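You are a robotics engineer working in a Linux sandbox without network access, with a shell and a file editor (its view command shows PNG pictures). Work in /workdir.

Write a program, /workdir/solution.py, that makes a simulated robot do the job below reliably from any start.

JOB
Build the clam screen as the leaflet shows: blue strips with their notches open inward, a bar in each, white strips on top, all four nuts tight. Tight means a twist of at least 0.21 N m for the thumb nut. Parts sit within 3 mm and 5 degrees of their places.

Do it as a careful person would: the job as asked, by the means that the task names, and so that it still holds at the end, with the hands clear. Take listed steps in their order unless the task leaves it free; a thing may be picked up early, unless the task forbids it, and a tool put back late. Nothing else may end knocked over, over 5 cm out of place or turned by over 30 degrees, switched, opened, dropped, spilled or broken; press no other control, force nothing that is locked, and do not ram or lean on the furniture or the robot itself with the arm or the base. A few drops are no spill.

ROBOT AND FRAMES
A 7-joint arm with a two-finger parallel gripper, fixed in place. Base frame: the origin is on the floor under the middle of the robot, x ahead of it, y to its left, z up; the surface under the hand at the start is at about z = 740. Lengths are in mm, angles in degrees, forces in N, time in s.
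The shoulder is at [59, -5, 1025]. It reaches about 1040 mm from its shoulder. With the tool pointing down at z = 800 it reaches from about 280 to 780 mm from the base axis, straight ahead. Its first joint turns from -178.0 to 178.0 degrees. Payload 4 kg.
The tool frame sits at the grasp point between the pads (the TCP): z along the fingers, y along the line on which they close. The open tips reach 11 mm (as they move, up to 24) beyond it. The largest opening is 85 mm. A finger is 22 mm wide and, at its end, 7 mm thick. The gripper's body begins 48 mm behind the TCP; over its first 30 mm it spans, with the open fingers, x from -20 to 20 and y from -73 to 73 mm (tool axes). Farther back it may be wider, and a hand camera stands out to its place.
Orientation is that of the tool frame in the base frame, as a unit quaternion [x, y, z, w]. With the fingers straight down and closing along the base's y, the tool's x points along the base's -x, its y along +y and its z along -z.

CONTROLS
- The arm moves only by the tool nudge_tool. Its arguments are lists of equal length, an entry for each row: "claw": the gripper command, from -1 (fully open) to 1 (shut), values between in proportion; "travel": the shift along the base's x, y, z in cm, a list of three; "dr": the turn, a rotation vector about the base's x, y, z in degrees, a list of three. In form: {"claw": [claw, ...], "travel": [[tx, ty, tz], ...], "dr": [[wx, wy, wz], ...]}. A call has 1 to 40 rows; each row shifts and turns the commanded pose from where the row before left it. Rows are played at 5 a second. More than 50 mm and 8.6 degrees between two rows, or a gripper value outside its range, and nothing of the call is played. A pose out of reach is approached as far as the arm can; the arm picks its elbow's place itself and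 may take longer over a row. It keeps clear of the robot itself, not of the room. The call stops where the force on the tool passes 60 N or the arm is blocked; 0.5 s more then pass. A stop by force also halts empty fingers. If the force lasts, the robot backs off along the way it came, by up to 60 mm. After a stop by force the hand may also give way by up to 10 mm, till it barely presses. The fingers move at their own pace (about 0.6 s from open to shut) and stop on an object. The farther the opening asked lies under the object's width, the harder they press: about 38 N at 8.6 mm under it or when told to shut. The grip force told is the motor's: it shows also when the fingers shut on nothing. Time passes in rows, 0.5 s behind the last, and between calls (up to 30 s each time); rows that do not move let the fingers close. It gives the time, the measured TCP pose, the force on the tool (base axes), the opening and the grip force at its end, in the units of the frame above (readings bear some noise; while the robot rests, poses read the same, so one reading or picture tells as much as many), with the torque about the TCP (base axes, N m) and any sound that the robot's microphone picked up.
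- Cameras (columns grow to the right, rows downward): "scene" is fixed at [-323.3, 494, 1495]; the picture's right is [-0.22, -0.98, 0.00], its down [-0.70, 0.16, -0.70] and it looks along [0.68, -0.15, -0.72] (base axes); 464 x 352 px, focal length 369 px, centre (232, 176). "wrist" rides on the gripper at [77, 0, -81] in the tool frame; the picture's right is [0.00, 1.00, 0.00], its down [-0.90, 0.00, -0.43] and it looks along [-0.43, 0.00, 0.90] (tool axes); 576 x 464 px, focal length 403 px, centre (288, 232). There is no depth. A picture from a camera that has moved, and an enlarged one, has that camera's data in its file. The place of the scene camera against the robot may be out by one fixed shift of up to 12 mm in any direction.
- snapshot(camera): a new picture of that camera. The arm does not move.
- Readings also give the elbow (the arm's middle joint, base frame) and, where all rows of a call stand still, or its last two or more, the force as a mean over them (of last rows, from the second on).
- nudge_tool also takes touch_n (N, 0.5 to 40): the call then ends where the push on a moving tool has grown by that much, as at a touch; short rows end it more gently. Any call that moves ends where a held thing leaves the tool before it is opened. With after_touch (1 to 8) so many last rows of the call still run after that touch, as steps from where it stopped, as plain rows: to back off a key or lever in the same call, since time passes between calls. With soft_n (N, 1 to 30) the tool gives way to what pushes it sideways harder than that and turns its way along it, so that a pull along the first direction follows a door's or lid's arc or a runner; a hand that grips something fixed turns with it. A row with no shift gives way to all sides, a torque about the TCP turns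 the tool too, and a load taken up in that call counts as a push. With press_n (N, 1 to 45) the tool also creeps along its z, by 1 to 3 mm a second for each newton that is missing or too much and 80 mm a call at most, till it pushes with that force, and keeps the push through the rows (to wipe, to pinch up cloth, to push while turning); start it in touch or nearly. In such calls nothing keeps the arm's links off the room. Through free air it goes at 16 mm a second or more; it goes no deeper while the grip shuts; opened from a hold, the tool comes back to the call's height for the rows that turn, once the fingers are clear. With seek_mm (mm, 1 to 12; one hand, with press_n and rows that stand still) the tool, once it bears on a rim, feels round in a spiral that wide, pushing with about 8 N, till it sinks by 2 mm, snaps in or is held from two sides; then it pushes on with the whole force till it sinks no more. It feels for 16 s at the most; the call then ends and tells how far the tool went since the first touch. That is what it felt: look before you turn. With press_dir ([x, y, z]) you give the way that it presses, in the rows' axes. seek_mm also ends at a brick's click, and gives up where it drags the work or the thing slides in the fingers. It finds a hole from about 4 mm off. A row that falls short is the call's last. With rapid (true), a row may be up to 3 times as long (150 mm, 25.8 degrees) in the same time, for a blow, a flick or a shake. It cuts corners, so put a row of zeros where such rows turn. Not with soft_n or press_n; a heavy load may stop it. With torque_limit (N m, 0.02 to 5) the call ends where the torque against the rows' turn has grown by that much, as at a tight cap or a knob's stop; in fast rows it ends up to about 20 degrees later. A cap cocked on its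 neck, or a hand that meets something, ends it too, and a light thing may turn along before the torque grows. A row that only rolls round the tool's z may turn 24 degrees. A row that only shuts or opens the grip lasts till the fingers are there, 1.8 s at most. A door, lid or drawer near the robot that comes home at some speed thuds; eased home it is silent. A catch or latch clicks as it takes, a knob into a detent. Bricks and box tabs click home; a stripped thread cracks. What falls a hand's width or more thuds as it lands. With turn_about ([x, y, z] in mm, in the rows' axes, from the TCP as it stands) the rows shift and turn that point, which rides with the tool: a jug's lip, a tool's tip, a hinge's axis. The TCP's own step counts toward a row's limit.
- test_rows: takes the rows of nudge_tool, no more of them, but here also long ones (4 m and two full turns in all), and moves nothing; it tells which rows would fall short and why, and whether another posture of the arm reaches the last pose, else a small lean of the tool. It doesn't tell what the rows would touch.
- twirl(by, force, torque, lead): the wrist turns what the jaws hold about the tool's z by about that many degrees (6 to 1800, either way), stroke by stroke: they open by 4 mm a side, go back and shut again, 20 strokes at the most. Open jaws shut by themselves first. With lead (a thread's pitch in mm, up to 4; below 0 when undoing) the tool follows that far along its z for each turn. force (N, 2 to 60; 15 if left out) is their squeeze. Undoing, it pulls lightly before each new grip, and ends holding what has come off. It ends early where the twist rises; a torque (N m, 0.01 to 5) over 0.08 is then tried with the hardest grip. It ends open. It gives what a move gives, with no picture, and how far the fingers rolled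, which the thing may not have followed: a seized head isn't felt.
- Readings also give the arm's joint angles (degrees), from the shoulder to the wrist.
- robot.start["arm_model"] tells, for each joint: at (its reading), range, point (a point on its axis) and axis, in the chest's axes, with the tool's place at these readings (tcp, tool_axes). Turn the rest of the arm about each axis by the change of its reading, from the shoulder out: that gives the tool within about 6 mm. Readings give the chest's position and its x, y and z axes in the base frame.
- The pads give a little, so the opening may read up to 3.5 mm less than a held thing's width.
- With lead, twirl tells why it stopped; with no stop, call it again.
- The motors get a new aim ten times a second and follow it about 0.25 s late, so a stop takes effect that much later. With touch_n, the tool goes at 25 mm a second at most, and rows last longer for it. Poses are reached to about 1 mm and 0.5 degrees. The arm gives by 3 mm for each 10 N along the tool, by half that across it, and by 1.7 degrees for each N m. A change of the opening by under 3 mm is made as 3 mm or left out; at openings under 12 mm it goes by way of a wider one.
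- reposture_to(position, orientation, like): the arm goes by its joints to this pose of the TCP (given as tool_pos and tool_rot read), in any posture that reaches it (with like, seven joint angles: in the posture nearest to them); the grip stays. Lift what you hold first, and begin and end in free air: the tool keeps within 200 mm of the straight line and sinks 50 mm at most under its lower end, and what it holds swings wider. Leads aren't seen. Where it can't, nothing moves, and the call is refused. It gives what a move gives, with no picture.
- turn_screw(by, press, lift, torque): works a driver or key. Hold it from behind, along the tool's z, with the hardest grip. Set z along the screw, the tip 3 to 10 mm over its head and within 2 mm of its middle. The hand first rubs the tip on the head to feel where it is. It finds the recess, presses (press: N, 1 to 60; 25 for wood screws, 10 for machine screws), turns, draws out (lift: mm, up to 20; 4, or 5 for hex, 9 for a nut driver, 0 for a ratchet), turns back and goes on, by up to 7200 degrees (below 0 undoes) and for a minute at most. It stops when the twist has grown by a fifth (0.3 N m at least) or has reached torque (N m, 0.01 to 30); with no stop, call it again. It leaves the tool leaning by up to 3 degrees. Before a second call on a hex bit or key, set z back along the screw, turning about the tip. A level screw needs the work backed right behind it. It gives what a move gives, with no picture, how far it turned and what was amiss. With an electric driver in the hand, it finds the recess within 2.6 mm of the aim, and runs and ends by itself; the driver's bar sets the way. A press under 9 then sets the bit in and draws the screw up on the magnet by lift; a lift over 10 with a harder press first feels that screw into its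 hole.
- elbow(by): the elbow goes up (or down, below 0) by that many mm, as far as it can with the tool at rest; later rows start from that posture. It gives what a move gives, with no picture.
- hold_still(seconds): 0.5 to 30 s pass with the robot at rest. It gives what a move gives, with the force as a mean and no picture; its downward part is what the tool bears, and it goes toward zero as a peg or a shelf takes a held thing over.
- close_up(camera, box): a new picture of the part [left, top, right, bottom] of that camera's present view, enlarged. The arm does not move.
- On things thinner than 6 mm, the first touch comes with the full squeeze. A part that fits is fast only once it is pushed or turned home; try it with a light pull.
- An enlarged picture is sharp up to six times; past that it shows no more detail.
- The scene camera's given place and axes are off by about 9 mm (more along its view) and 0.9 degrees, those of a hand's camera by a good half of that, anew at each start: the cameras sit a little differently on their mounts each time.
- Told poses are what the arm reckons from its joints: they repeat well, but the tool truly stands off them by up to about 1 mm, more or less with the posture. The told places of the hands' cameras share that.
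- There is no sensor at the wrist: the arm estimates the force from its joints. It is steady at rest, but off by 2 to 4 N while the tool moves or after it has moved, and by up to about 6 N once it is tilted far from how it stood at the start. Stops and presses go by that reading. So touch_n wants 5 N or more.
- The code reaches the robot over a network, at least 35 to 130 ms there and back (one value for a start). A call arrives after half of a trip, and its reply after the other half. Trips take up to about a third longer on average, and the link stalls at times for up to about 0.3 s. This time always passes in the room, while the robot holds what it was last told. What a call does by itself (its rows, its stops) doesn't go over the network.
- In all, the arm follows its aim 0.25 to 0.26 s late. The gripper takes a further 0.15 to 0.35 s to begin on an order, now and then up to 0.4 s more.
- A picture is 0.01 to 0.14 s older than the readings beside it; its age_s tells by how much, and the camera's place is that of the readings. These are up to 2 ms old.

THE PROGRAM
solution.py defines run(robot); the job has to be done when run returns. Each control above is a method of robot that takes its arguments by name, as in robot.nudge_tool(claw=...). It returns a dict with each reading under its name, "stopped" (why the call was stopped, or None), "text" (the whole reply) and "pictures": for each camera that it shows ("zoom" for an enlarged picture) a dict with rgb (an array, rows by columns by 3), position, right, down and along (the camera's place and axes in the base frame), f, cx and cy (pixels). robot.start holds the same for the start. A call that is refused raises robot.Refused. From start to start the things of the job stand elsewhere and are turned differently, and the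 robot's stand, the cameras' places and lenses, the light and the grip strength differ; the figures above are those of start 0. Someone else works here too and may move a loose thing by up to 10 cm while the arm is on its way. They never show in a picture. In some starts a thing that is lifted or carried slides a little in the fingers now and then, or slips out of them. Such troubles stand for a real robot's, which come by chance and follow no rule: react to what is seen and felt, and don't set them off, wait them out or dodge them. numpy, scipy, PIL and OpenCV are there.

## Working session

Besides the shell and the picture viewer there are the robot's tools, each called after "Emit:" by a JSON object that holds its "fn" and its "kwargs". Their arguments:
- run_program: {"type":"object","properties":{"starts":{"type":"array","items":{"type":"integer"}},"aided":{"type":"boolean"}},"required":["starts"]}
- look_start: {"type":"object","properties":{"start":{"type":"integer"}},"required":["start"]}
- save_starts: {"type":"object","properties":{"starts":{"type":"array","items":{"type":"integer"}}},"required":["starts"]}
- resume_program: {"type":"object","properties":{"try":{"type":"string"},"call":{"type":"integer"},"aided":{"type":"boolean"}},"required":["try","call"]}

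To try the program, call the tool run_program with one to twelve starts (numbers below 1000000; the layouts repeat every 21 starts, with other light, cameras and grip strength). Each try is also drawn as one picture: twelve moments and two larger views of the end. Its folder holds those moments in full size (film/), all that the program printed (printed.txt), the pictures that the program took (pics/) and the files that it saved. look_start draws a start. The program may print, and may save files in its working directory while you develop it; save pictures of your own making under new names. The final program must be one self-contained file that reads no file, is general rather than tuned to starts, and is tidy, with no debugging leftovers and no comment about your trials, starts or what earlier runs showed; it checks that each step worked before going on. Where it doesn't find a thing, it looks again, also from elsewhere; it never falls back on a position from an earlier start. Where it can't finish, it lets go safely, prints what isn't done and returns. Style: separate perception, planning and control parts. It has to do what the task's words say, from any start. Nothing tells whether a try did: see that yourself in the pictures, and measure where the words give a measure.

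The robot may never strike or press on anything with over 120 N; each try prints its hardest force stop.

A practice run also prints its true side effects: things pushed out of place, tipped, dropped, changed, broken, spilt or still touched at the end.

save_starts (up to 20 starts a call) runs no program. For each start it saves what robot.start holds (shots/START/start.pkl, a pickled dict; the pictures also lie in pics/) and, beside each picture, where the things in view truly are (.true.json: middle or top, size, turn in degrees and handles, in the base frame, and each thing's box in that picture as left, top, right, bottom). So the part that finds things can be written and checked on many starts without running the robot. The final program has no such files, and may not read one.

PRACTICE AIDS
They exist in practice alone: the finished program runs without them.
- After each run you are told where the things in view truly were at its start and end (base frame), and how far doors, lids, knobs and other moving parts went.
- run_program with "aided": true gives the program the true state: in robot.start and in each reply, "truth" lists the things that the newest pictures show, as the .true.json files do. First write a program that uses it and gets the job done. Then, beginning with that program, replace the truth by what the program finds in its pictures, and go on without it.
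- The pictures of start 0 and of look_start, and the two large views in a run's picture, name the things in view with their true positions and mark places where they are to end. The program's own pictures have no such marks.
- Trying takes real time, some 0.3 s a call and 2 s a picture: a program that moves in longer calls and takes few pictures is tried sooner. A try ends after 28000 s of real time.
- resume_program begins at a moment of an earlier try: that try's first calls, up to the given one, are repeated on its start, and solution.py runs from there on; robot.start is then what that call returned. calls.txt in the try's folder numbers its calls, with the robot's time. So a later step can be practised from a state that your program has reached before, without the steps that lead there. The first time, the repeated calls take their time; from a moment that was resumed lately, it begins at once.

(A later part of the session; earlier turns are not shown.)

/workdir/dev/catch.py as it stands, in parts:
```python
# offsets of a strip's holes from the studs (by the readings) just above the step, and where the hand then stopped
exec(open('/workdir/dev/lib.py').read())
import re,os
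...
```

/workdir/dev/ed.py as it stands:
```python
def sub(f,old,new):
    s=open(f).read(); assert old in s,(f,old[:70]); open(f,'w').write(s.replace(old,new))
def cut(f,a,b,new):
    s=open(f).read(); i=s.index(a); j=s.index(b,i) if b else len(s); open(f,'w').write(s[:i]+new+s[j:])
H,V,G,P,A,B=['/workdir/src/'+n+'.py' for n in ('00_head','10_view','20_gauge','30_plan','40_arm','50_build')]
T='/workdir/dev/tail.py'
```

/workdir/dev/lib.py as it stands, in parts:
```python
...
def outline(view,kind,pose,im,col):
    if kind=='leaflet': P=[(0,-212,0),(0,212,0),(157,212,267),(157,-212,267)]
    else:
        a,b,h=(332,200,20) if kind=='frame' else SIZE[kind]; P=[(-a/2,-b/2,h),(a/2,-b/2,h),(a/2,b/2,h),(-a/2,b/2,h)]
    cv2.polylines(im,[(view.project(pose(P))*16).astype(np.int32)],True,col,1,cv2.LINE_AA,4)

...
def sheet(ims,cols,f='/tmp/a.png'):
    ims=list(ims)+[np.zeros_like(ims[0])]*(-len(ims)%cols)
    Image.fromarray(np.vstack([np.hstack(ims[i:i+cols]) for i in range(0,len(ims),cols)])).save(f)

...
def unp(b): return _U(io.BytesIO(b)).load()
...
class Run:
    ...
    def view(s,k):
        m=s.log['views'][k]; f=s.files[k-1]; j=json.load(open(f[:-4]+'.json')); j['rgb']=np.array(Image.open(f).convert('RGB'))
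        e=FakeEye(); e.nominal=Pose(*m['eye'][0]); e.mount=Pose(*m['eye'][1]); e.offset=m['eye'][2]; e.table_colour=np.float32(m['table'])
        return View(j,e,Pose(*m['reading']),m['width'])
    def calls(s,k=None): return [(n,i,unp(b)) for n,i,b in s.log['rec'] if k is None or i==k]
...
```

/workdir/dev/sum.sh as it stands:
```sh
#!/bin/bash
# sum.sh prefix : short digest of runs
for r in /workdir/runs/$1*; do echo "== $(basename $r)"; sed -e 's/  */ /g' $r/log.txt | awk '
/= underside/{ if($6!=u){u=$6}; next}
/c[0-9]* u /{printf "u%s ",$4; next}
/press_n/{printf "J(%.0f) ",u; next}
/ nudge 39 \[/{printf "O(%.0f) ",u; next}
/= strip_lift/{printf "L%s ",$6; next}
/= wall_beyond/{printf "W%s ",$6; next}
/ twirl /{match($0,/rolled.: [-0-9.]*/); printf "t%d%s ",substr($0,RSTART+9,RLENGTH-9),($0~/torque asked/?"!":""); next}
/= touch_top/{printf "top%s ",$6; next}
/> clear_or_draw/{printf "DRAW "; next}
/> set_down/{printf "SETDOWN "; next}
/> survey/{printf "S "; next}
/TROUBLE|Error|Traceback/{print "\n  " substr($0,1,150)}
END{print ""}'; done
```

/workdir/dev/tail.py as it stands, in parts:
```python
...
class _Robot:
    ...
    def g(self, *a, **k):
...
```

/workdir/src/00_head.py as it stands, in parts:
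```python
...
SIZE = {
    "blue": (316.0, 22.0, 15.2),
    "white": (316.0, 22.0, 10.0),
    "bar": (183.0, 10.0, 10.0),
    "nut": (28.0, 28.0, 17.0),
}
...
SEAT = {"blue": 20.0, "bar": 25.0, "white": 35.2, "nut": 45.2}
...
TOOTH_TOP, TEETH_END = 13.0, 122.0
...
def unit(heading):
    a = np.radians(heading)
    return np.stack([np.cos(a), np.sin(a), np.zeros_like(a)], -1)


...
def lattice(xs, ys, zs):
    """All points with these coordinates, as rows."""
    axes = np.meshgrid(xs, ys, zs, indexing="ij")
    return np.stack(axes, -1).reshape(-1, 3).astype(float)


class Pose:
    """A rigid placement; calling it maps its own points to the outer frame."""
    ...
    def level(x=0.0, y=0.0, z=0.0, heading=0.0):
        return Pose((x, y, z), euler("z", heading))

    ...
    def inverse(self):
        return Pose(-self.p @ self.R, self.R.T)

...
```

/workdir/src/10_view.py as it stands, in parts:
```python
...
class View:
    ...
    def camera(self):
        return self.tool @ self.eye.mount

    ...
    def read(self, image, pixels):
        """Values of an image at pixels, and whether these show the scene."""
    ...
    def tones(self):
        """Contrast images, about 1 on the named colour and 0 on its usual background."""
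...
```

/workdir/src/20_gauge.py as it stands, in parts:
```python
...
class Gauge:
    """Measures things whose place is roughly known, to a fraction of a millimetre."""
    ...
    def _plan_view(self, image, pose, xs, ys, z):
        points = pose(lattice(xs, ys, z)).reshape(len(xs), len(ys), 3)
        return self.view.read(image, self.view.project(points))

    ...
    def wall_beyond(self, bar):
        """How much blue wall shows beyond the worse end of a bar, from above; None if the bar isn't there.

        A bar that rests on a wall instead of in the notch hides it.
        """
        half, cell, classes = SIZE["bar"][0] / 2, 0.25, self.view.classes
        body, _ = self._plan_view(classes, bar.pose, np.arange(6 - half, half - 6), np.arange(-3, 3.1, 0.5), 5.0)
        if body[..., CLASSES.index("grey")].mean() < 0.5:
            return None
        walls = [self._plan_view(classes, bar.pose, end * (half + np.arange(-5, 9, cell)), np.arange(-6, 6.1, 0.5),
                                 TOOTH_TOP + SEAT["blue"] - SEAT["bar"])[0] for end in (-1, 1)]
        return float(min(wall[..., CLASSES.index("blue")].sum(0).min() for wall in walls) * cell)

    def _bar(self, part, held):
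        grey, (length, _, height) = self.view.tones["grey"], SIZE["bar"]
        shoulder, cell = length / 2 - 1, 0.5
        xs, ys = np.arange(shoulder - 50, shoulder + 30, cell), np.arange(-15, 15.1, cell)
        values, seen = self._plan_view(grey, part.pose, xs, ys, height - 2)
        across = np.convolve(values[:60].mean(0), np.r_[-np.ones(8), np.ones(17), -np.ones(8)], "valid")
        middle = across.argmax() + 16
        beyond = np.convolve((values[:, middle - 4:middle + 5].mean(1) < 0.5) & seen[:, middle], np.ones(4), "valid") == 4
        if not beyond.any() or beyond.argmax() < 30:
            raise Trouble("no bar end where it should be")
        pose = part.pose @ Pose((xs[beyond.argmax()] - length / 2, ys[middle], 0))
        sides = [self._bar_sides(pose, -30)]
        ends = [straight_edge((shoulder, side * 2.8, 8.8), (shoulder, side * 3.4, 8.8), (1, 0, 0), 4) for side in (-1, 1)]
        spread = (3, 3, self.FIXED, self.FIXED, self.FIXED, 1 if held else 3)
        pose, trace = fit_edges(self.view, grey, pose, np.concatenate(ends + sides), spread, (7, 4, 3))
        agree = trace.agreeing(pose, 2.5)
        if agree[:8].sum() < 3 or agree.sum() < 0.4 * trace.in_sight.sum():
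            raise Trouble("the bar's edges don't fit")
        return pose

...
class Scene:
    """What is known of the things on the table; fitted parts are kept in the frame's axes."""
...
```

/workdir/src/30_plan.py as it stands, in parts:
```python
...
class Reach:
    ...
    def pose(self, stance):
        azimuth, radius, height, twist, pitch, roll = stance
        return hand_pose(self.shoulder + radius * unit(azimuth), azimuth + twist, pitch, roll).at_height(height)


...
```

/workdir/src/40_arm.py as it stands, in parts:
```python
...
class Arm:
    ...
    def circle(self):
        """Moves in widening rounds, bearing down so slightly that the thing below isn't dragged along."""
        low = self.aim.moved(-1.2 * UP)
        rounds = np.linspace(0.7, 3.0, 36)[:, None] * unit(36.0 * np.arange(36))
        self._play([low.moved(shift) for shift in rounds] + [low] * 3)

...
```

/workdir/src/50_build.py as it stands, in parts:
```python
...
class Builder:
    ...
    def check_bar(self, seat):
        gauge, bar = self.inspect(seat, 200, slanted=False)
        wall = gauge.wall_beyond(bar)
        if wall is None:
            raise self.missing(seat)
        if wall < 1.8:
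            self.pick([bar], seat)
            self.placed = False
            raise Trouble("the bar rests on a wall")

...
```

Emit:
{"fn": "run_program", "kwargs": {"starts": [46,69,50,59]}}

```text
start 46: the program ran to its end; ended at 1366 s after 362 calls; force stops 0; side effects: none; picture: runs/022_start46/film.png
truly, at the start (base frame, mm): screen frame middle [452.0, 437.0, 769.0], turned -45.0 degrees; steel bar middle [199.0, 780.0, 750.0], turned -62.0 degrees; steel bar middle [210.0, 752.0, 750.0], turned -62.0 degrees; steel bar middle [226.0, 727.0, 750.0], turned -62.0 degrees; steel bar middle [243.0, 702.0, 750.0], turned -62.0 degrees; steel bar middle [258.0, 676.0, 750.0], turned -62.0 degrees; steel bar middle [270.0, 648.0, 750.0], turned -62.0 degrees; steel bar middle [281.0, 620.0, 750.0], turned -62.0 degrees; steel bar middle [297.0, 595.0, 750.0], turned -62.0 degrees; notched strip middle [639.0, 258.0, 748.0], turned 49.0 degrees; clamp strip middle [701.0, 172.0, 745.0], turned 46.0 degrees; notched strip middle [662.0, 194.0, 748.0], turned 44.0 degrees; clamp strip middle [763.0, 101.0, 745.0], turned 52.0 degrees; thumb nut middle [290.0, 353.0, 748.0], turned -142.0 degrees; thumb nut middle [205.0, 468.0, 748.0], turned 107.0 degrees; thumb nut middle [435.0, 202.0, 748.0], turned 89.0 degrees
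truly, at the end (base frame, mm): screen frame middle [452.0, 436.0, 769.0], turned -45.0 degrees; steel bar middle [376.0, 514.0, 770.0], turned 135.0 degrees; steel bar middle [397.0, 492.0, 770.0], turned -45.0 degrees; steel bar middle [419.0, 469.0, 770.0], turned -45.0 degrees; steel bar middle [440.0, 447.0, 770.0], turned 135.0 degrees; steel bar middle [462.0, 425.0, 770.0], turned -45.0 degrees; steel bar middle [484.0, 404.0, 770.0], turned -45.0 degrees; steel bar middle [528.0, 359.0, 770.0], turned -45.0 degrees; steel bar middle [506.0, 382.0, 770.0], turned -45.0 degrees; notched strip middle [512.0, 497.0, 768.0], turned -45.0 degrees; clamp strip middle [512.0, 496.0, 780.0], turned 135.0 degrees; notched strip middle [391.0, 376.0, 768.0], turned 135.0 degrees; clamp strip middle [391.0, 376.0, 780.0], turned -45.0 degrees; thumb nut middle [291.0, 478.0, 794.0], turned -143.0 degrees; thumb nut middle [411.0, 598.0, 794.0], turned 76.0 degrees; thumb nut middle [613.0, 395.0, 794.0], turned 84.0 degrees
troubles: 2

start 69: the program ran to its end; ended at 327 s after 155 calls; force stops 0; side effects: none; picture: runs/022_start69/film.png
truly, at the start (base frame, mm): screen frame middle [613.0, 460.0, 769.0], turned -60.0 degrees; steel bar middle [198.0, 666.0, 750.0], turned -28.0 degrees; steel bar middle [223.0, 650.0, 750.0], turned -28.0 degrees; steel bar middle [251.0, 637.0, 750.0], turned -28.0 degrees; steel bar middle [279.0, 626.0, 750.0], turned -28.0 degrees; steel bar middle [306.0, 613.0, 750.0], turned -28.0 degrees; steel bar middle [331.0, 597.0, 750.0], turned -28.0 degrees; steel bar middle [356.0, 581.0, 750.0], turned -28.0 degrees; steel bar middle [384.0, 568.0, 750.0], turned -28.0 degrees; notched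 strip middle [727.0, 266.0, 748.0], turned 46.0 degrees; clamp strip middle [874.0, 230.0, 745.0], turned 45.0 degrees; notched strip middle [837.0, 259.0, 748.0], turned -135.0 degrees; clamp strip middle [899.0, 156.0, 745.0], turned 41.0 degrees; thumb nut middle [482.0, 321.0, 748.0], turned -93.0 degrees; thumb nut middle [558.0, 264.0, 748.0], turned -56.0 degrees; thumb nut middle [556.0, 184.0, 748.0], turned 130.0 degrees
truly, at the end (base frame, mm): screen frame middle [613.0, 460.0, 769.0], turned -60.0 degrees; steel bar middle [198.0, 666.0, 750.0], turned -28.0 degrees; steel bar middle [223.0, 650.0, 750.0], turned -28.0 degrees; steel bar middle [251.0, 637.0, 750.0], turned -28.0 degrees; steel bar middle [279.0, 626.0, 750.0], turned -28.0 degrees; steel bar middle [306.0, 613.0, 750.0], turned -28.0 degrees; steel bar middle [331.0, 597.0, 750.0], turned -28.0 degrees; steel bar middle [384.0, 568.0, 750.0], turned -28.0 degrees; notched strip middle [727.0, 266.0, 748.0], turned 46.0 degrees; clamp strip middle [874.0, 230.0, 745.0], turned 45.0 degrees; notched strip middle [837.0, 259.0, 748.0], turned -135.0 degrees; clamp strip middle [899.0, 156.0, 745.0], turned 41.0 degrees; thumb nut middle [84.0, 690.0, 748.0], turned -35.0 degrees; thumb nut middle [695.0, 77.0, 748.0], turned -34.0 degrees; thumb nut middle [751.0, 12.0, 748.0], turned 146.0 degrees; thumb nut middle [473.0, 249.0, 748.0], turned 16.0 degrees
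Not finished: can't bring the frame within reach. Still to fit: blue, blue, bar, bar, bar, bar, bar, bar, bar, bar, white, white, nut, nut, nut, nut.
troubles: 1

start 50: the program ran to its end; ended at 1410 s after 361 calls; force stops 0; side effects: none; picture: runs/022_start50/film.png
truly, at the start (base frame, mm): screen frame middle [402.0, 526.0, 769.0], turned -54.0 degrees; steel bar middle [-30.0, 767.0, 750.0], turned -60.0 degrees; steel bar middle [-18.0, 740.0, 750.0], turned -60.0 degrees; steel bar middle [-2.0, 714.0, 750.0], turned -60.0 degrees; steel bar middle [16.0, 690.0, 750.0], turned -60.0 degrees; steel bar middle [31.0, 664.0, 750.0], turned -60.0 degrees; steel bar middle [44.0, 637.0, 750.0], turned -60.0 degrees; steel bar middle [56.0, 609.0, 750.0], turned -60.0 degrees; steel bar middle [72.0, 584.0, 750.0], turned -60.0 degrees; notched strip middle [483.0, 296.0, 748.0], turned 47.0 degrees; clamp strip middle [575.0, 195.0, 745.0], turned -120.0 degrees; notched strip middle [510.0, 254.0, 748.0], turned 44.0 degrees; clamp strip middle [761.0, 213.0, 745.0], turned 37.0 degrees; thumb nut middle [366.0, 305.0, 748.0], turned 74.0 degrees; thumb nut middle [285.0, 401.0, 748.0], turned 76.0 degrees; thumb nut middle [210.0, 414.0, 748.0], turned -39.0 degrees
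truly, at the end (base frame, mm): screen frame middle [377.0, 494.0, 769.0], turned -40.0 degrees; steel bar middle [294.0, 564.0, 770.0], turned 140.0 degrees; steel bar middle [317.0, 544.0, 770.0], turned -40.0 degrees; steel bar middle [341.0, 524.0, 770.0], turned -40.0 degrees; steel bar middle [364.0, 504.0, 770.0], turned 140.0 degrees; steel bar middle [460.0, 425.0, 770.0], turned -40.0 degrees; steel bar middle [388.0, 484.0, 770.0], turned -40.0 degrees; steel bar middle [436.0, 444.0, 770.0], turned -40.0 degrees; steel bar middle [412.0, 464.0, 770.0], turned -40.0 degrees; notched strip middle [432.0, 560.0, 768.0], turned -40.0 degrees; clamp strip middle [321.0, 429.0, 780.0], turned -40.0 degrees; notched strip middle [321.0, 429.0, 768.0], turned 140.0 degrees; clamp strip middle [432.0, 559.0, 780.0], turned -40.0 degrees; thumb nut middle [541.0, 467.0, 794.0], turned 58.0 degrees; thumb nut middle [431.0, 337.0, 794.0], turned 48.0 degrees; thumb nut middle [213.0, 522.0, 794.0], turned -42.0 degrees
troubles: 0

start 59: the program ran to its end; ended at 718 s after 408 calls; force stops 0; side effects: none; picture: runs/022_start59/film.png
truly, at the start (base frame, mm): screen frame middle [540.0, 457.0, 769.0], turned -33.0 degrees; steel bar middle [193.0, 728.0, 750.0], turned -33.0 degrees; steel bar middle [216.0, 709.0, 750.0], turned -33.0 degrees; steel bar middle [242.0, 693.0, 750.0], turned -33.0 degrees; steel bar middle [269.0, 680.0, 750.0], turned -33.0 degrees; steel bar middle [294.0, 664.0, 750.0], turned -33.0 degrees; steel bar middle [318.0, 645.0, 750.0], turned -33.0 degrees; steel bar middle [342.0, 626.0, 750.0], turned -33.0 degrees; steel bar middle [368.0, 611.0, 750.0], turned -33.0 degrees; notched strip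 middle [640.0, 249.0, 748.0], turned 47.0 degrees; clamp strip middle [745.0, 181.0, 745.0], turned 45.0 degrees; notched strip middle [696.0, 217.0, 748.0], turned 51.0 degrees; clamp strip middle [805.0, 58.0, 745.0], turned -163.0 degrees; thumb nut middle [249.0, 511.0, 748.0], turned 52.0 degrees; thumb nut middle [333.0, 372.0, 748.0], turned 10.0 degrees; thumb nut middle [188.0, 533.0, 748.0], turned 21.0 degrees
truly, at the end (base frame, mm): screen frame middle [499.0, 411.0, 769.0], turned -47.0 degrees; steel bar middle [392.0, 521.0, 780.0], turned -33.0 degrees; steel bar middle [447.0, 468.0, 770.0], turned -47.0 degrees; steel bar middle [468.0, 445.0, 770.0], turned -47.0 degrees; steel bar middle [488.0, 422.0, 770.0], turned -47.0 degrees; steel bar middle [552.0, 354.0, 770.0], turned -47.0 degrees; steel bar middle [510.0, 400.0, 770.0], turned -47.0 degrees; steel bar middle [573.0, 331.0, 770.0], turned -47.0 degrees; steel bar middle [531.0, 377.0, 770.0], turned -47.0 degrees; notched strip middle [437.0, 352.0, 768.0], turned 133.0 degrees; clamp strip middle [745.0, 181.0, 745.0], turned 45.0 degrees; notched strip middle [562.0, 469.0, 768.0], turned -47.0 degrees; clamp strip middle [805.0, 58.0, 745.0], turned -163.0 degrees; thumb nut middle [249.0, 511.0, 748.0], turned 52.0 degrees; thumb nut middle [188.0, 533.0, 748.0], turned 21.0 degrees; thumb nut middle [374.0, 303.0, 748.0], turned 156.0 degrees
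Not finished: the bar rests on a wall. Still to fit: bar, white, white, nut, nut, nut, nut.
Could not withdraw the hand: the part slipped out of the fingers.
troubles: 12
```

```bash
cd /workdir; ./dev/sum.sh 022; grep -v ' \. nudge' runs/022_start69/log.txt | sed -e 's/  */ /g' -e 's/ 0\. 0\. *\]/]/g' | cut -c1-190 | awk '/> fit 0/{f=1} f' | grep -v 'grasp\|let_go\|close_on\|spot_frame\|= part\|> pick' | tail -48
```

```text
== 022_start46
S u19.0 L0.94 u19.4 L0.70 u25.0 W4.05 u25.6 W3.92 u25.2 W4.02 u25.4 W3.93 u25.0 W3.83 u26.2 W3.90 J(30) 
   339.9 c182 !! TROUBLE seat_bar pic56 the bar didn't drop into its notches
J(30) 
   352.7 c189 !! TROUBLE seat_bar pic58 the bar didn't drop into its notches
SETDOWN u25.4 W3.77 J(30) u27.6 W2.29 u35.6 L0.70 u34.6 L1.44 u51.3 t930 t720 t515! u50.9 t900 t720 t552! u51.0 t930 t720 t515! u50.9 t870 t900 t412! 
== 022_start50
S DRAW SETDOWN DRAW u19.3 L0.56 u27.1 L21.89 top5.20 J(27) top0.70 top0.70 top0.80 u25.0 W3.23 u25.1 W3.94 u25.7 W3.97 u25.3 W3.96 u25.3 W3.18 u25.4 W3.73 u26.4 W3.75 u27.0 W3.89 O(49) u34.0 L2.28 top0.90 top0.80 u34.4 L0.43 J(56) u50.8 t920 t720 t516! u51.3 t890 t730 t541! J(58) u51.3 t930 t900 t336! u51.0 t890 t720 t553! 
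== 022_start59
S DRAW O(50) u20.2 L1.29 u18.8 L0.29 u26.9 W2.78 u25.6 W2.56 u25.6 W2.33 u25.0 W2.43 u26.0 W1.71 
   346.8 c181 !! TROUBLE check_bar pic53 the bar rests on a wall
u25.2 W3.00 u26.1 W1.99 
   400.0 c215 !! TROUBLE line_up pic62 the part slipped out of the fingers
u25.7 W2.16 u25.7 W1.41 
   465.4 c255 !! TROUBLE check_bar pic72 the bar rests on a wall
u26.1 W1.57 
   489.0 c270 !! TROUBLE check_bar pic76 the bar rests on a wall
SETDOWN u25.2 W1.63 
   532.7 c295 !! TROUBLE check_bar pic82 the bar rests on a wall
u25.2 W1.39 
   556.3 c310 !! TROUBLE check_bar pic86 the bar rests on a wall
u25.1 W1.36 
   578.4 c324 !! TROUBLE check_bar pic90 the bar rests on a wall
SETDOWN u25.2 W1.49 
   626.3 c352 !! TROUBLE check_bar pic96 the bar rests on a wall
u26.0 W1.35 
   648.1 c366 !! TROUBLE check_bar pic100 the bar rests on a wall
u25.6 W1.24 
   673.4 c382 !! TROUBLE check_bar pic104 the bar rests on a wall
SETDOWN u26.2 W1.52 
   715.5 c406 !! TROUBLE check_bar pic110 the bar rests on a wall
SETDOWN 
   717.6 c407 !! TROUBLE set_down pic110 the part slipped out of the fingers

== 022_start69
S DRAW SETDOWN DRAW SETDOWN DRAW 
   140.3 c58 !! TROUBLE part pic23 no nut where it should be
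DRAW DRAW SETDOWN DRAW SETDOWN DRAW SETDOWN DRAW SETDOWN DRAW SETDOWN DRAW SETDOWN DRAW SETDOWN DRAW SETDOWN DRAW SETDOWN 
 128.6 c54 = frame_move pic21 [[525.53 355.83 740. 134.32],[nut[555.52 182.96 740. 0.]w0,nut[472.77 246.71 740. 0.]w0]]
 128.6 c54 > look_for nut[555.52 182.96 740. 0.]w0
 140.3 c58 !! TROUBLE part pic23 no nut where it should be
 140.3 c58 > recover no nut where it should be
 140.3 c58 > fit 1
 140.3 c58 > find_frame
 143.6 c60 = frame pic24 [614.34 459.78 740. 119.3]
 143.6 c60 > clear_or_draw
 143.6 c60 = frame_move pic24 [[526.34 355.78 740. 134.3],[nut[556.14 184.24 740. 0.]w0,nut[473.39 247.99 740. 0.]w0]]
 143.6 c60 > look_for nut[556.14 184.24 740. 0.]w0
 150.1 c62 > clear_or_draw
 150.1 c62 = frame_move pic25 [[526.34 355.78 740. 134.3],[nut[546.28 268.07 740. 0.]w0,nut[473.28 248.07 740. 0.]w0]]
 150.1 c62 > look_for nut[546.28 268.07 740. 0.]w0
 163.2 c69 > set_down [526.34 355.78 740. 134.3]
 171.3 c72 > clear_or_draw
 171.3 c72 = frame_move pic27 [[526.34 355.78 740. 134.3],[nut[473.2 246.88 740. 0.]w0]]
 171.3 c72 > look_for nut[473.2 246.88 740. 0.]w0
 185.2 c79 > set_down [526.34 355.78 740. 134.3]
 192.0 c82 > clear_or_draw
 192.0 c82 = frame_move pic29 [[526.34 355.78 740. 134.3],[nut[472.23 246.74 740. 29.91]w0]]
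 192.0 c82 > look_for nut[472.23 246.74 740. 29.91]w0
 203.7 c89 > set_down [526.34 355.78 740. 134.3]
 210.4 c92 > clear_or_draw
 210.4 c92 = frame_move pic31 [[526.34 355.78 740. 134.3],[nut[472. 246.6 740. 30.13]w0]]
 210.4 c92 > look_for nut[472. 246.6 740. 30.13]w0
 222.6 c99 > set_down [526.34 355.78 740. 134.3]
 229.4 c102 > clear_or_draw
 229.4 c102 = frame_move pic33 [[526.34 355.78 740. 134.3],[nut[471.85 247.71 740. 30.13]w0]]
 229.4 c102 > look_for nut[471.85 247.71 740. 30.13]w0
 241.7 c109 > set_down [526.34 355.78 740. 134.3]
 248.1 c112 > clear_or_draw
 248.1 c112 = frame_move pic35 [[526.34 355.78 740. 134.3],[nut[471.36 247.73 740. 30.02]w0]]
 248.1 c112 > look_for nut[471.36 247.73 740. 30.02]w0
 260.2 c119 > set_down [526.34 355.78 740. 134.3]
 267.1 c122 > clear_or_draw
 267.1 c122 = frame_move pic37 [[526.34 355.78 740. 134.3],[nut[472.03 247.79 740. 29.91]w0]]
 267.1 c122 > look_for nut[472.03 247.79 740. 29.91]w0
 279.3 c129 > set_down [526.34 355.78 740. 134.3]
 286.2 c132 > clear_or_draw
 286.2 c132 = frame_move pic39 [[526.34 355.78 740. 134.3],[nut[472.33 247.79 740. 29.91]w0]]
 286.2 c132 > look_for nut[472.33 247.79 740. 29.91]w0
 298.6 c139 > set_down [526.34 355.78 740. 134.3]
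 305.5 c142 > clear_or_draw
 305.5 c142 = frame_move pic41 [[526.34 355.78 740. 134.3],[nut[472.41 247.75 740. 29.91]w0]]
 305.5 c142 > look_for nut[472.41 247.75 740. 29.91]w0
 317.2 c149 > set_down [526.34 355.78 740. 134.3]
 324.1 c152 > withdraw
 326.6 c153 cpu 87.870572203
```

View /workdir/runs/022_start59/film.png

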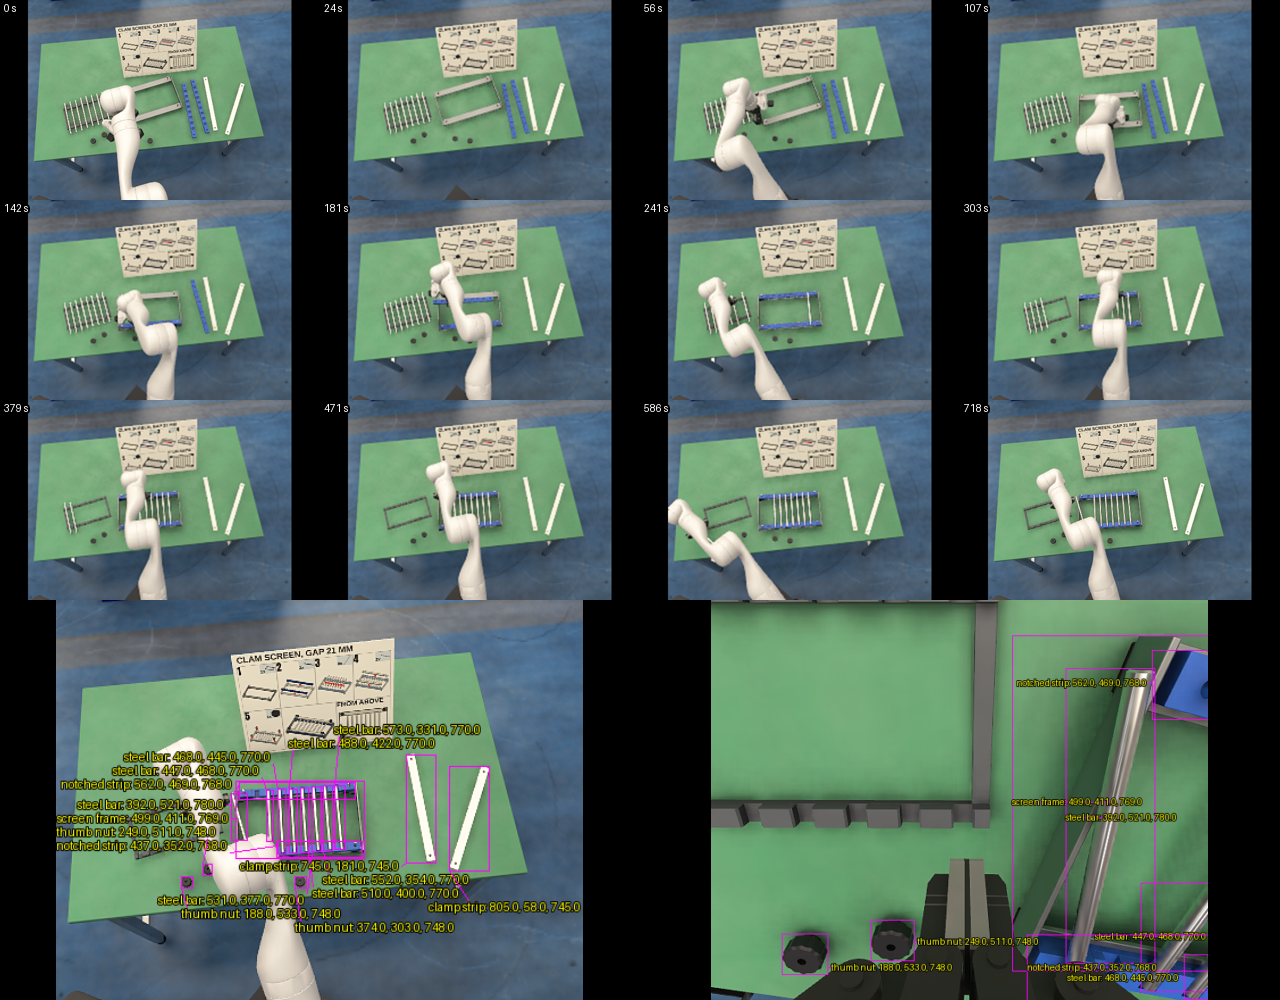

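```bash
cd /workdir && cat > /tmp/q.py <<'E'
exec(open('/workdir/dev/lib.py').read())
ims=[]
for run,ks in (('022_start59',(41,53,72,82)),('022_start46',None)):
    R=Run(run); C=[(i,a) for n,i,(a,kw) in R.calls() if n=='wall_beyond']
    for k,a in ([c for c in C if c[0] in ks] if ks else C[-2:]):
        v=R.view(k); bar=a[0]; g=Gauge(v); row=[]
        for end in (-1,1):
            xs=end*(91.5+np.arange(-14,16,.125)); ys=np.arange(-10,10,.125)
            im,_=g._plan_view(v.rgb,bar.pose,xs,ys,8.0); cl,_=g._plan_view(v.classes,bar.pose,xs,ys,8.0)
            row+= [im.astype(np.uint8),np.repeat(cl[...,1:2]*255,3,2).astype(np.uint8)]
        print(run,k,g.wall_beyond(bar),bar.pose.inverse(v.camera.p))
        ims.append(np.hstack(row))
sheet(ims,2)
E
python3 /tmp/q.py
```

```text
022_start46 63 3.7685604095458984 [ -0.91   2.8  210.01]
022_start46 67 2.2862377166748047 [  0.29   2.57 205.16]
```

View /tmp/a.png

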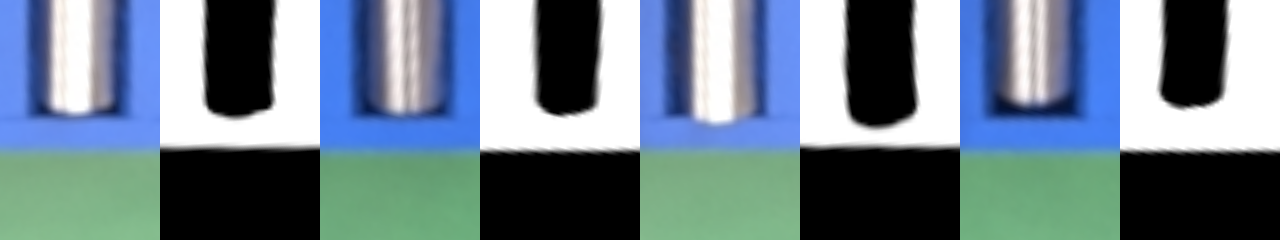

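```bash
cd /workdir && sed -i "s/(('022_start59',(41,53,72,82)),('022_start46',None))/(('022_start59',1),)/; s/(\[c for c in C if c\[0\] in ks\] if ks else C\[-2:\])/[C[i] for i in (1,4,5,9,11,14)]/" /tmp/q.py && python3 /tmp/q.py
```

```text
022_start59 40 2.5621256828308105 [  2.47  -0.4  209.26]
022_start59 52 1.7082030773162842 [ -1.93   3.07 208.45]
022_start59 56 3.00165057182312 [ -2.34   2.12 208.44]
022_start59 75 1.57045316696167 [ -1.79   1.3  208.94]
022_start59 85 1.3919169902801514 [ -2.06   1.35 208.53]
022_start59 99 1.3480602502822876 [ -3.03   1.97 208.95]
```

View /tmp/a.png

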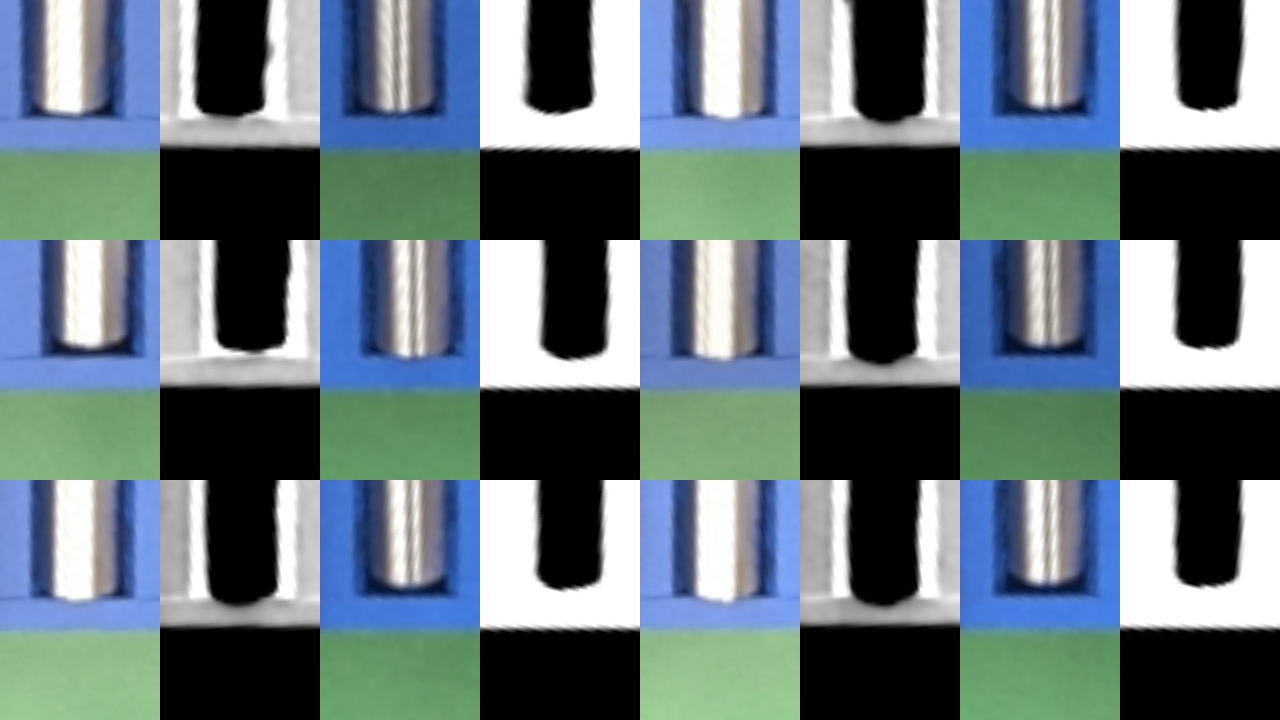

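```bash
cd /workdir && cat > /tmp/e.py <<'E'
exec(open('/workdir/dev/ed.py').read())
cut(G,'        half, cell, classes = SIZE["bar"][0] / 2, 0.25, self.view.classes','    def _bar(self','''        half, cell, tones = SIZE["bar"][0] / 2, 0.25, self.view.tones
        body, _ = self._plan_view(tones["grey"], bar.pose, np.arange(6 - half, half - 6), np.arange(-3, 3.1, 0.5), 5.0)
        if body.mean() < 0.5:
            return None
        widths, top = [], TOOTH_TOP + SEAT["blue"] - SEAT["bar"]
        for end in (-1, 1):
            blue, _ = self._plan_view(tones["blue"] / tones["light"], bar.pose, end * (half + np.arange(-5, 9, cell)),
                                      np.arange(-10, 10.1, 0.5), top)
            teeth = np.median(blue[:20, [0, 1, -2, -1]])
            widths.append((blue[:, 8:-8] > 0.5 * max(teeth, 0.3)).sum(0).min() * cell)
        return float(min(widths))

''')
E
python3 /tmp/e.py; cat > /tmp/q.py <<'E'
exec(open('/workdir/dev/lib.py').read())
import os
for d in sorted(glob.glob('/workdir/runs/0[12]*')):
    try: R=Run(os.path.basename(d)); C=[(i,a) for n,i,(a,kw) in R.calls() if n=='wall_beyond']
    except Exception as e: continue
    if C: print(os.path.basename(d),[Gauge(R.view(k)).wall_beyond(*a) for k,a in C])
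E
python3 /tmp/q.py; for f in runs/0*/log.txt; do grep -H -B7 'TROUBLE.*slipped' $f | grep ' \. nudge\|TROUBLE' | tail -n 400 | sed -e 's/  */ /g' -e 's/runs.//; s/.log.txt//; s/F \[[^]]*\]//; s/q \[[^]]*\]//' | cut -c1-150 | grep -B2 TROUBLE | grep -v '^--'; done | awk '{print}' | tail -60
```

```text
015_start0 [0.0, 0.0, 0.0]
016_start0 [0.0, 3.75, 4.0, 4.0, 3.0]
016_start7 [3.75, 3.75, 0.0, 3.25, 3.0]
017_start22 [4.0, 4.0, 3.75, 3.25, 3.25, 4.0, 3.75, 3.75]
017_start23 [3.75, 3.5, 4.25, 3.5, 3.75, 4.0, 4.0, 3.5]
017_start27 [4.0, 3.75, 4.0, 4.0, 3.5, 4.25, 4.5, 4.0]
017_start34 [3.25, 3.5, 3.25, 3.75, 3.75, 3.25, 3.5, 3.5]
018_start44 [3.5, 3.75, 3.5, 3.5, 3.75, 3.75, 3.5, 3.75]
018_start49 [3.5, 3.75, 3.75, 3.75, 4.0, 4.0, 3.75, 3.25]
020_start48 [0.0, 0.0, None, 0.0, 0.0, 0.0, 0.0, 0.0]
022_start46 [4.0, 4.25, 4.0, 4.0, 4.25, 4.25, 4.25, 3.0]
022_start50 [3.75, 4.25, 4.0, 4.0, 3.25, 3.75, 3.75, 4.25]
022_start59 [4.0, 4.25, 3.75, 4.0, 3.25, 3.5, 3.75, 3.75, 3.0, 3.0, 3.25, 3.0, 3.0, 3.0, 3.0, 3.0, 3.25]
016_start7- 133.9 c65 . nudge 1 [523.9, -122.7, 765.5]  w 22.0  
016_start7- 135.4 c66 . nudge 5 [524.0, -122.9, 789.6]  w 0.0  stopped in row 5: the held thing left the tool; the commanded pose is now the measured 
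016_start7: 135.4 c66 !! TROUBLE pick pic24 the part slipped out of the fingers
017_start23- 258.3 c126 . nudge 1 [140.0, 606.3, 767.1]  w 9.9  
017_start23- 259.8 c127 . nudge 5 [139.9, 606.6, 791.8]  w 0.0  stopped in row 5: the held thing left the tool; the commanded pose is now the measured
017_start23: 259.8 c127 !! TROUBLE pick pic39 the part slipped out of the fingers
017_start34- 436.8 c235 . nudge 5 [462.4, -474.9, 788.8]  w 22.0  
017_start34- 438.2 c236 . nudge 40 [424.2, -429.9, 845.6]  w 0.0  stopped in row 4: the held thing left the tool; the commanded pose is now the measur
017_start34: 438.2 c236 !! TROUBLE line_up pic68 the part slipped out of the fingers
022_start59- 398.7 c214 . nudge 5 [225.9, 718.1, 791.5]  w 10.1  
022_start59- 400.0 c215 . nudge 14 [293.0, 677.5, 845.1]  w 0.0  stopped in row 5: the held thing left the tool; the commanded pose is now the measure
022_start59: 400.0 c215 !! TROUBLE line_up pic62 the part slipped out of the fingers
022_start59- 713.9 c405 . nudge 1 [438.5, 502.0, 787.6]  w 10.1  
022_start59- 715.5 c406 . nudge 5 [438.3, 502.2, 811.2]  w 10.1  
022_start59- 715.5 c406 !! TROUBLE check_bar pic110 the bar rests on a wall
022_start59- 717.6 c407 . nudge 15 [348.6, 576.8, 844.3]  w 0.0  stopped in row 5: the held thing left the tool; the commanded pose is now the measure
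022_start59: 717.6 c407 !! TROUBLE set_down pic110 the part slipped out of the fingers
```

```bash
cd /workdir && cat dev/t_plan.py; cat > /tmp/q.py <<'E'
exec(open('/workdir/dev/lib.py').read())
import matplotlib; matplotlib.use('Agg'); import matplotlib.pyplot as plt
R=Run('022_start69'); st=unp(R.log['check'][-1][2]); sc=Scene(); sc.__dict__.update(st['scene'])
plt.figure(figsize=(9,8)); b=sc.bare.data; plt.plot(b[:,0],b[:,1],'g.',ms=2)
for p in sc.loose: o=p.outline(); plt.plot(o[:,0],o[:,1],'k.',ms=3)
for f,c in ((sc.frame,'b'),(Pose.level(526.3,355.8,740,134.3),'r')): o=f(np.array([(-166,-100,0),(166,-100,0),(166,100,0),(-166,100,0),(-166,-100,0)])); plt.plot(o[:,0],o[:,1],c)
for r in (340,690,760): o=r*unit(np.arange(-50,101.))+(59,-5,0); plt.plot(o[:,0],o[:,1],'m',lw=.5)
plt.axis('equal'); plt.tight_layout(); plt.savefig('/tmp/a.png',dpi=80)
E
python3 /tmp/q.py
```

```text
exec(open('/workdir/dev/lib.py').read())
LAY=pickle.load(open('dev/layouts.pkl','rb')); start=pickle.load(open('shots/0/start.pkl','rb'))
reach=Reach(start); print(reach.shoulder,reach.upper,reach.fore,reach.hand,[reach.effort(reach.pose(s)) for s in SURVEY])
for d in sorted(glob.glob('runs/009_start*')+glob.glob('runs/010_start*')):
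    n=int(d.split('start')[1])%21
    if n not in LAY or (len(sys.argv)>1 and str(n) not in sys.argv[1:]): continue
    l=LAY[n]; L=pickle.load(open(d+'/survey.pkl','rb')); eye=FakeEye(); V=[View(x['pic'],eye,None,85) for x in L[1:]]
    sc=Scene(); sc._note_table(V); sc.leaflet=max((f for v in V for f in Chart(v).find('leaflet')),key=lambda f:f[0])[1]
    for k,c,y in l['things']:
        if k=='frame': sc.frame=Pose.level(*c[:2],740,y)
        else: sc.loose.append(Part(k,Pose.level(*c[:2],745 if k=='bar' else 740,y),1 if k=='blue' else 0))
    pl=Planner(sc,eye,reach); t=time.process_time(); out=[]
    if not pl.workable(sc.frame):
        goal,bl=pl.frame_move(); out.append(f'drag {span(goal.p,sc.frame.p):.0f} {wrap(goal.heading-sc.frame.heading):.0f} nuts {len(bl)} t{time.process_time()-t:.1f}')
        for b in bl:
            p,g=pl.grasp([b]); sc.loose.remove(b); held=g.part.at(g.hold.inverse); tool=pl.free_spot(held,goal); sc.loose.append(held.within(tool)); out.append(str(sc.loose[-1].pose.p[:2].round()))
        pl.frame_hold(goal); sc.frame=goal
    for seat in seats():
        try:
            p,g=pl.grasp(sc.of_kind(seat.kind),seat); pl.viewpoint(p.outline(10),300,0)
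            sc.loose.remove(p); a=g.part.pose@g.pick; b=sc.frame@beside(g.seat)@g.hold; held=g.part.at(g.hold.inverse)
            R=pl.route(a,wrap(a.heading-reach.azimuth(a.p)),b,22,held); c=pl.clearance([r for r in R if r.p[2]>TRANSIT-1],22,held)
            pl.viewpoint(seat.within(sc.frame).outline(10),260,b.heading,(sc.frame@seat.pose).R[:,1])
            _,pi,ro=hand_angles(g.pick); out.append(f'{seat.kind[0]}{pi+0.01:.0f}'+(f'/{ro:.0f}' if abs(ro)>1 else '')+(f'o{g.opening}' if g.opening!=OPENINGS[seat.kind][0] else '')+(f'c{c:.0f}' if c<10 else '')+('!' if any(np.isinf(reach.effort(r)) for r in R) else ''))
        except (Trouble,IndexError) as e: out.append(f'[{seat.kind}: {str(e)[:14]}]')
        sc.fitted.append(seat)
    print(n,' '.join(out),f't{time.process_time()-t:.0f}',flush=True)Traceback (most recent call last):
  File "/tmp/q.py", line 2, in <module>
    import matplotlib; matplotlib.use('Agg'); import matplotlib.pyplot as plt
    ^^^^^^^^^^^^^^^^^
ModuleNotFoundError: No module named 'matplotlib'
```

View /tmp/a.png

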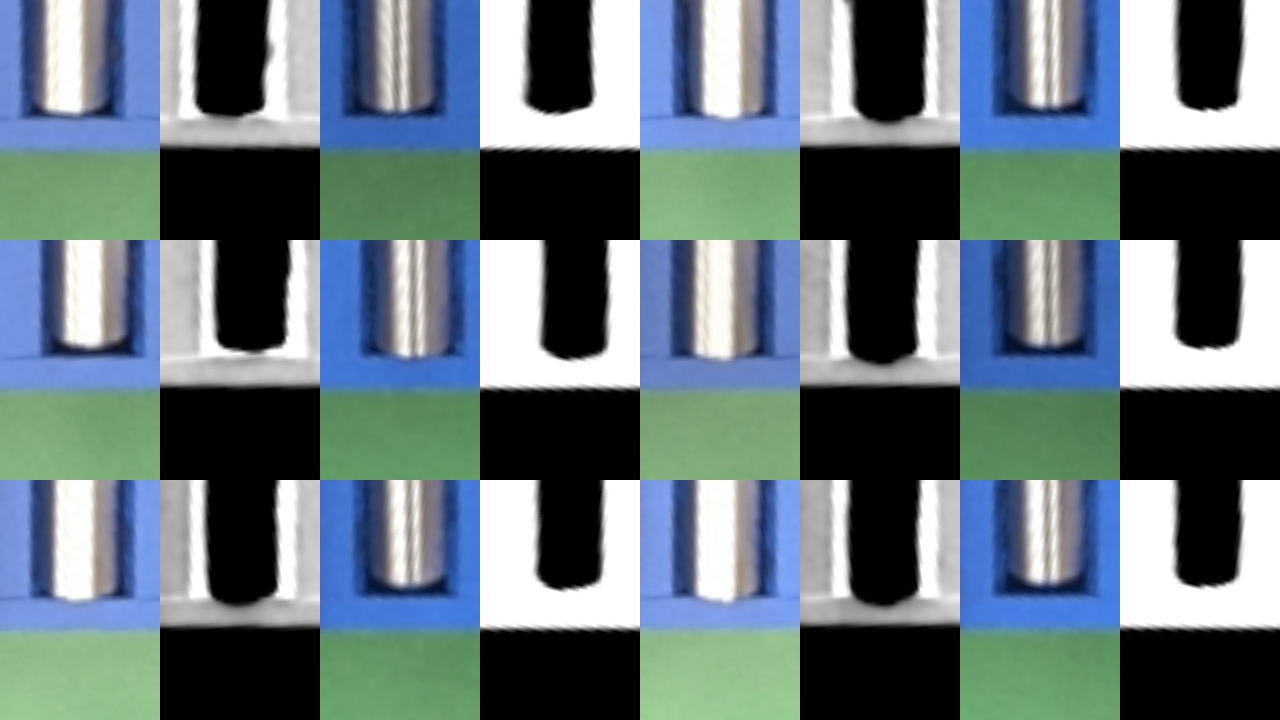

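```bash
cd /workdir && cat >> dev/lib.py <<'E'
def plot(sc,frames=(),marks=()):
    im=np.full((800,800,3),255,np.uint8); P=lambda p:np.c_[(p[:,0]+200)*.55,800-(p[:,1]+300)*.55].astype(np.int32)
    for p in P(sc.bare.data): cv2.circle(im,tuple(p.tolist()),1,(0,190,0),-1)
    for p in sc.loose: cv2.polylines(im,[cv2.convexHull(P(p.outline()))],True,(0,0,0))
    for f in (sc.frame,*frames): cv2.polylines(im,[cv2.convexHull(P(f(lattice((-166,166),(-100,100),0))))],True,(0,0,255))
    for r in (340,690,760): cv2.polylines(im,[P(r*unit(np.arange(-50,101.))+(59,-5,0))],False,(255,0,255))
    for m in marks: cv2.circle(im,tuple(P(m[None])[0].tolist()),3,(255,0,0),-1)
    return im
E
cat > /tmp/q.py <<'E'
exec(open('/workdir/dev/lib.py').read())
R=Run('022_start69'); st=unp(R.log['check'][-1][2]); sc=Scene(); sc.__dict__.update(st['scene'])
sheet([plot(sc,[Pose.level(526.3,355.8,740,134.3)])],1)
E
python3 /tmp/q.py
```

```text
(no output)
```

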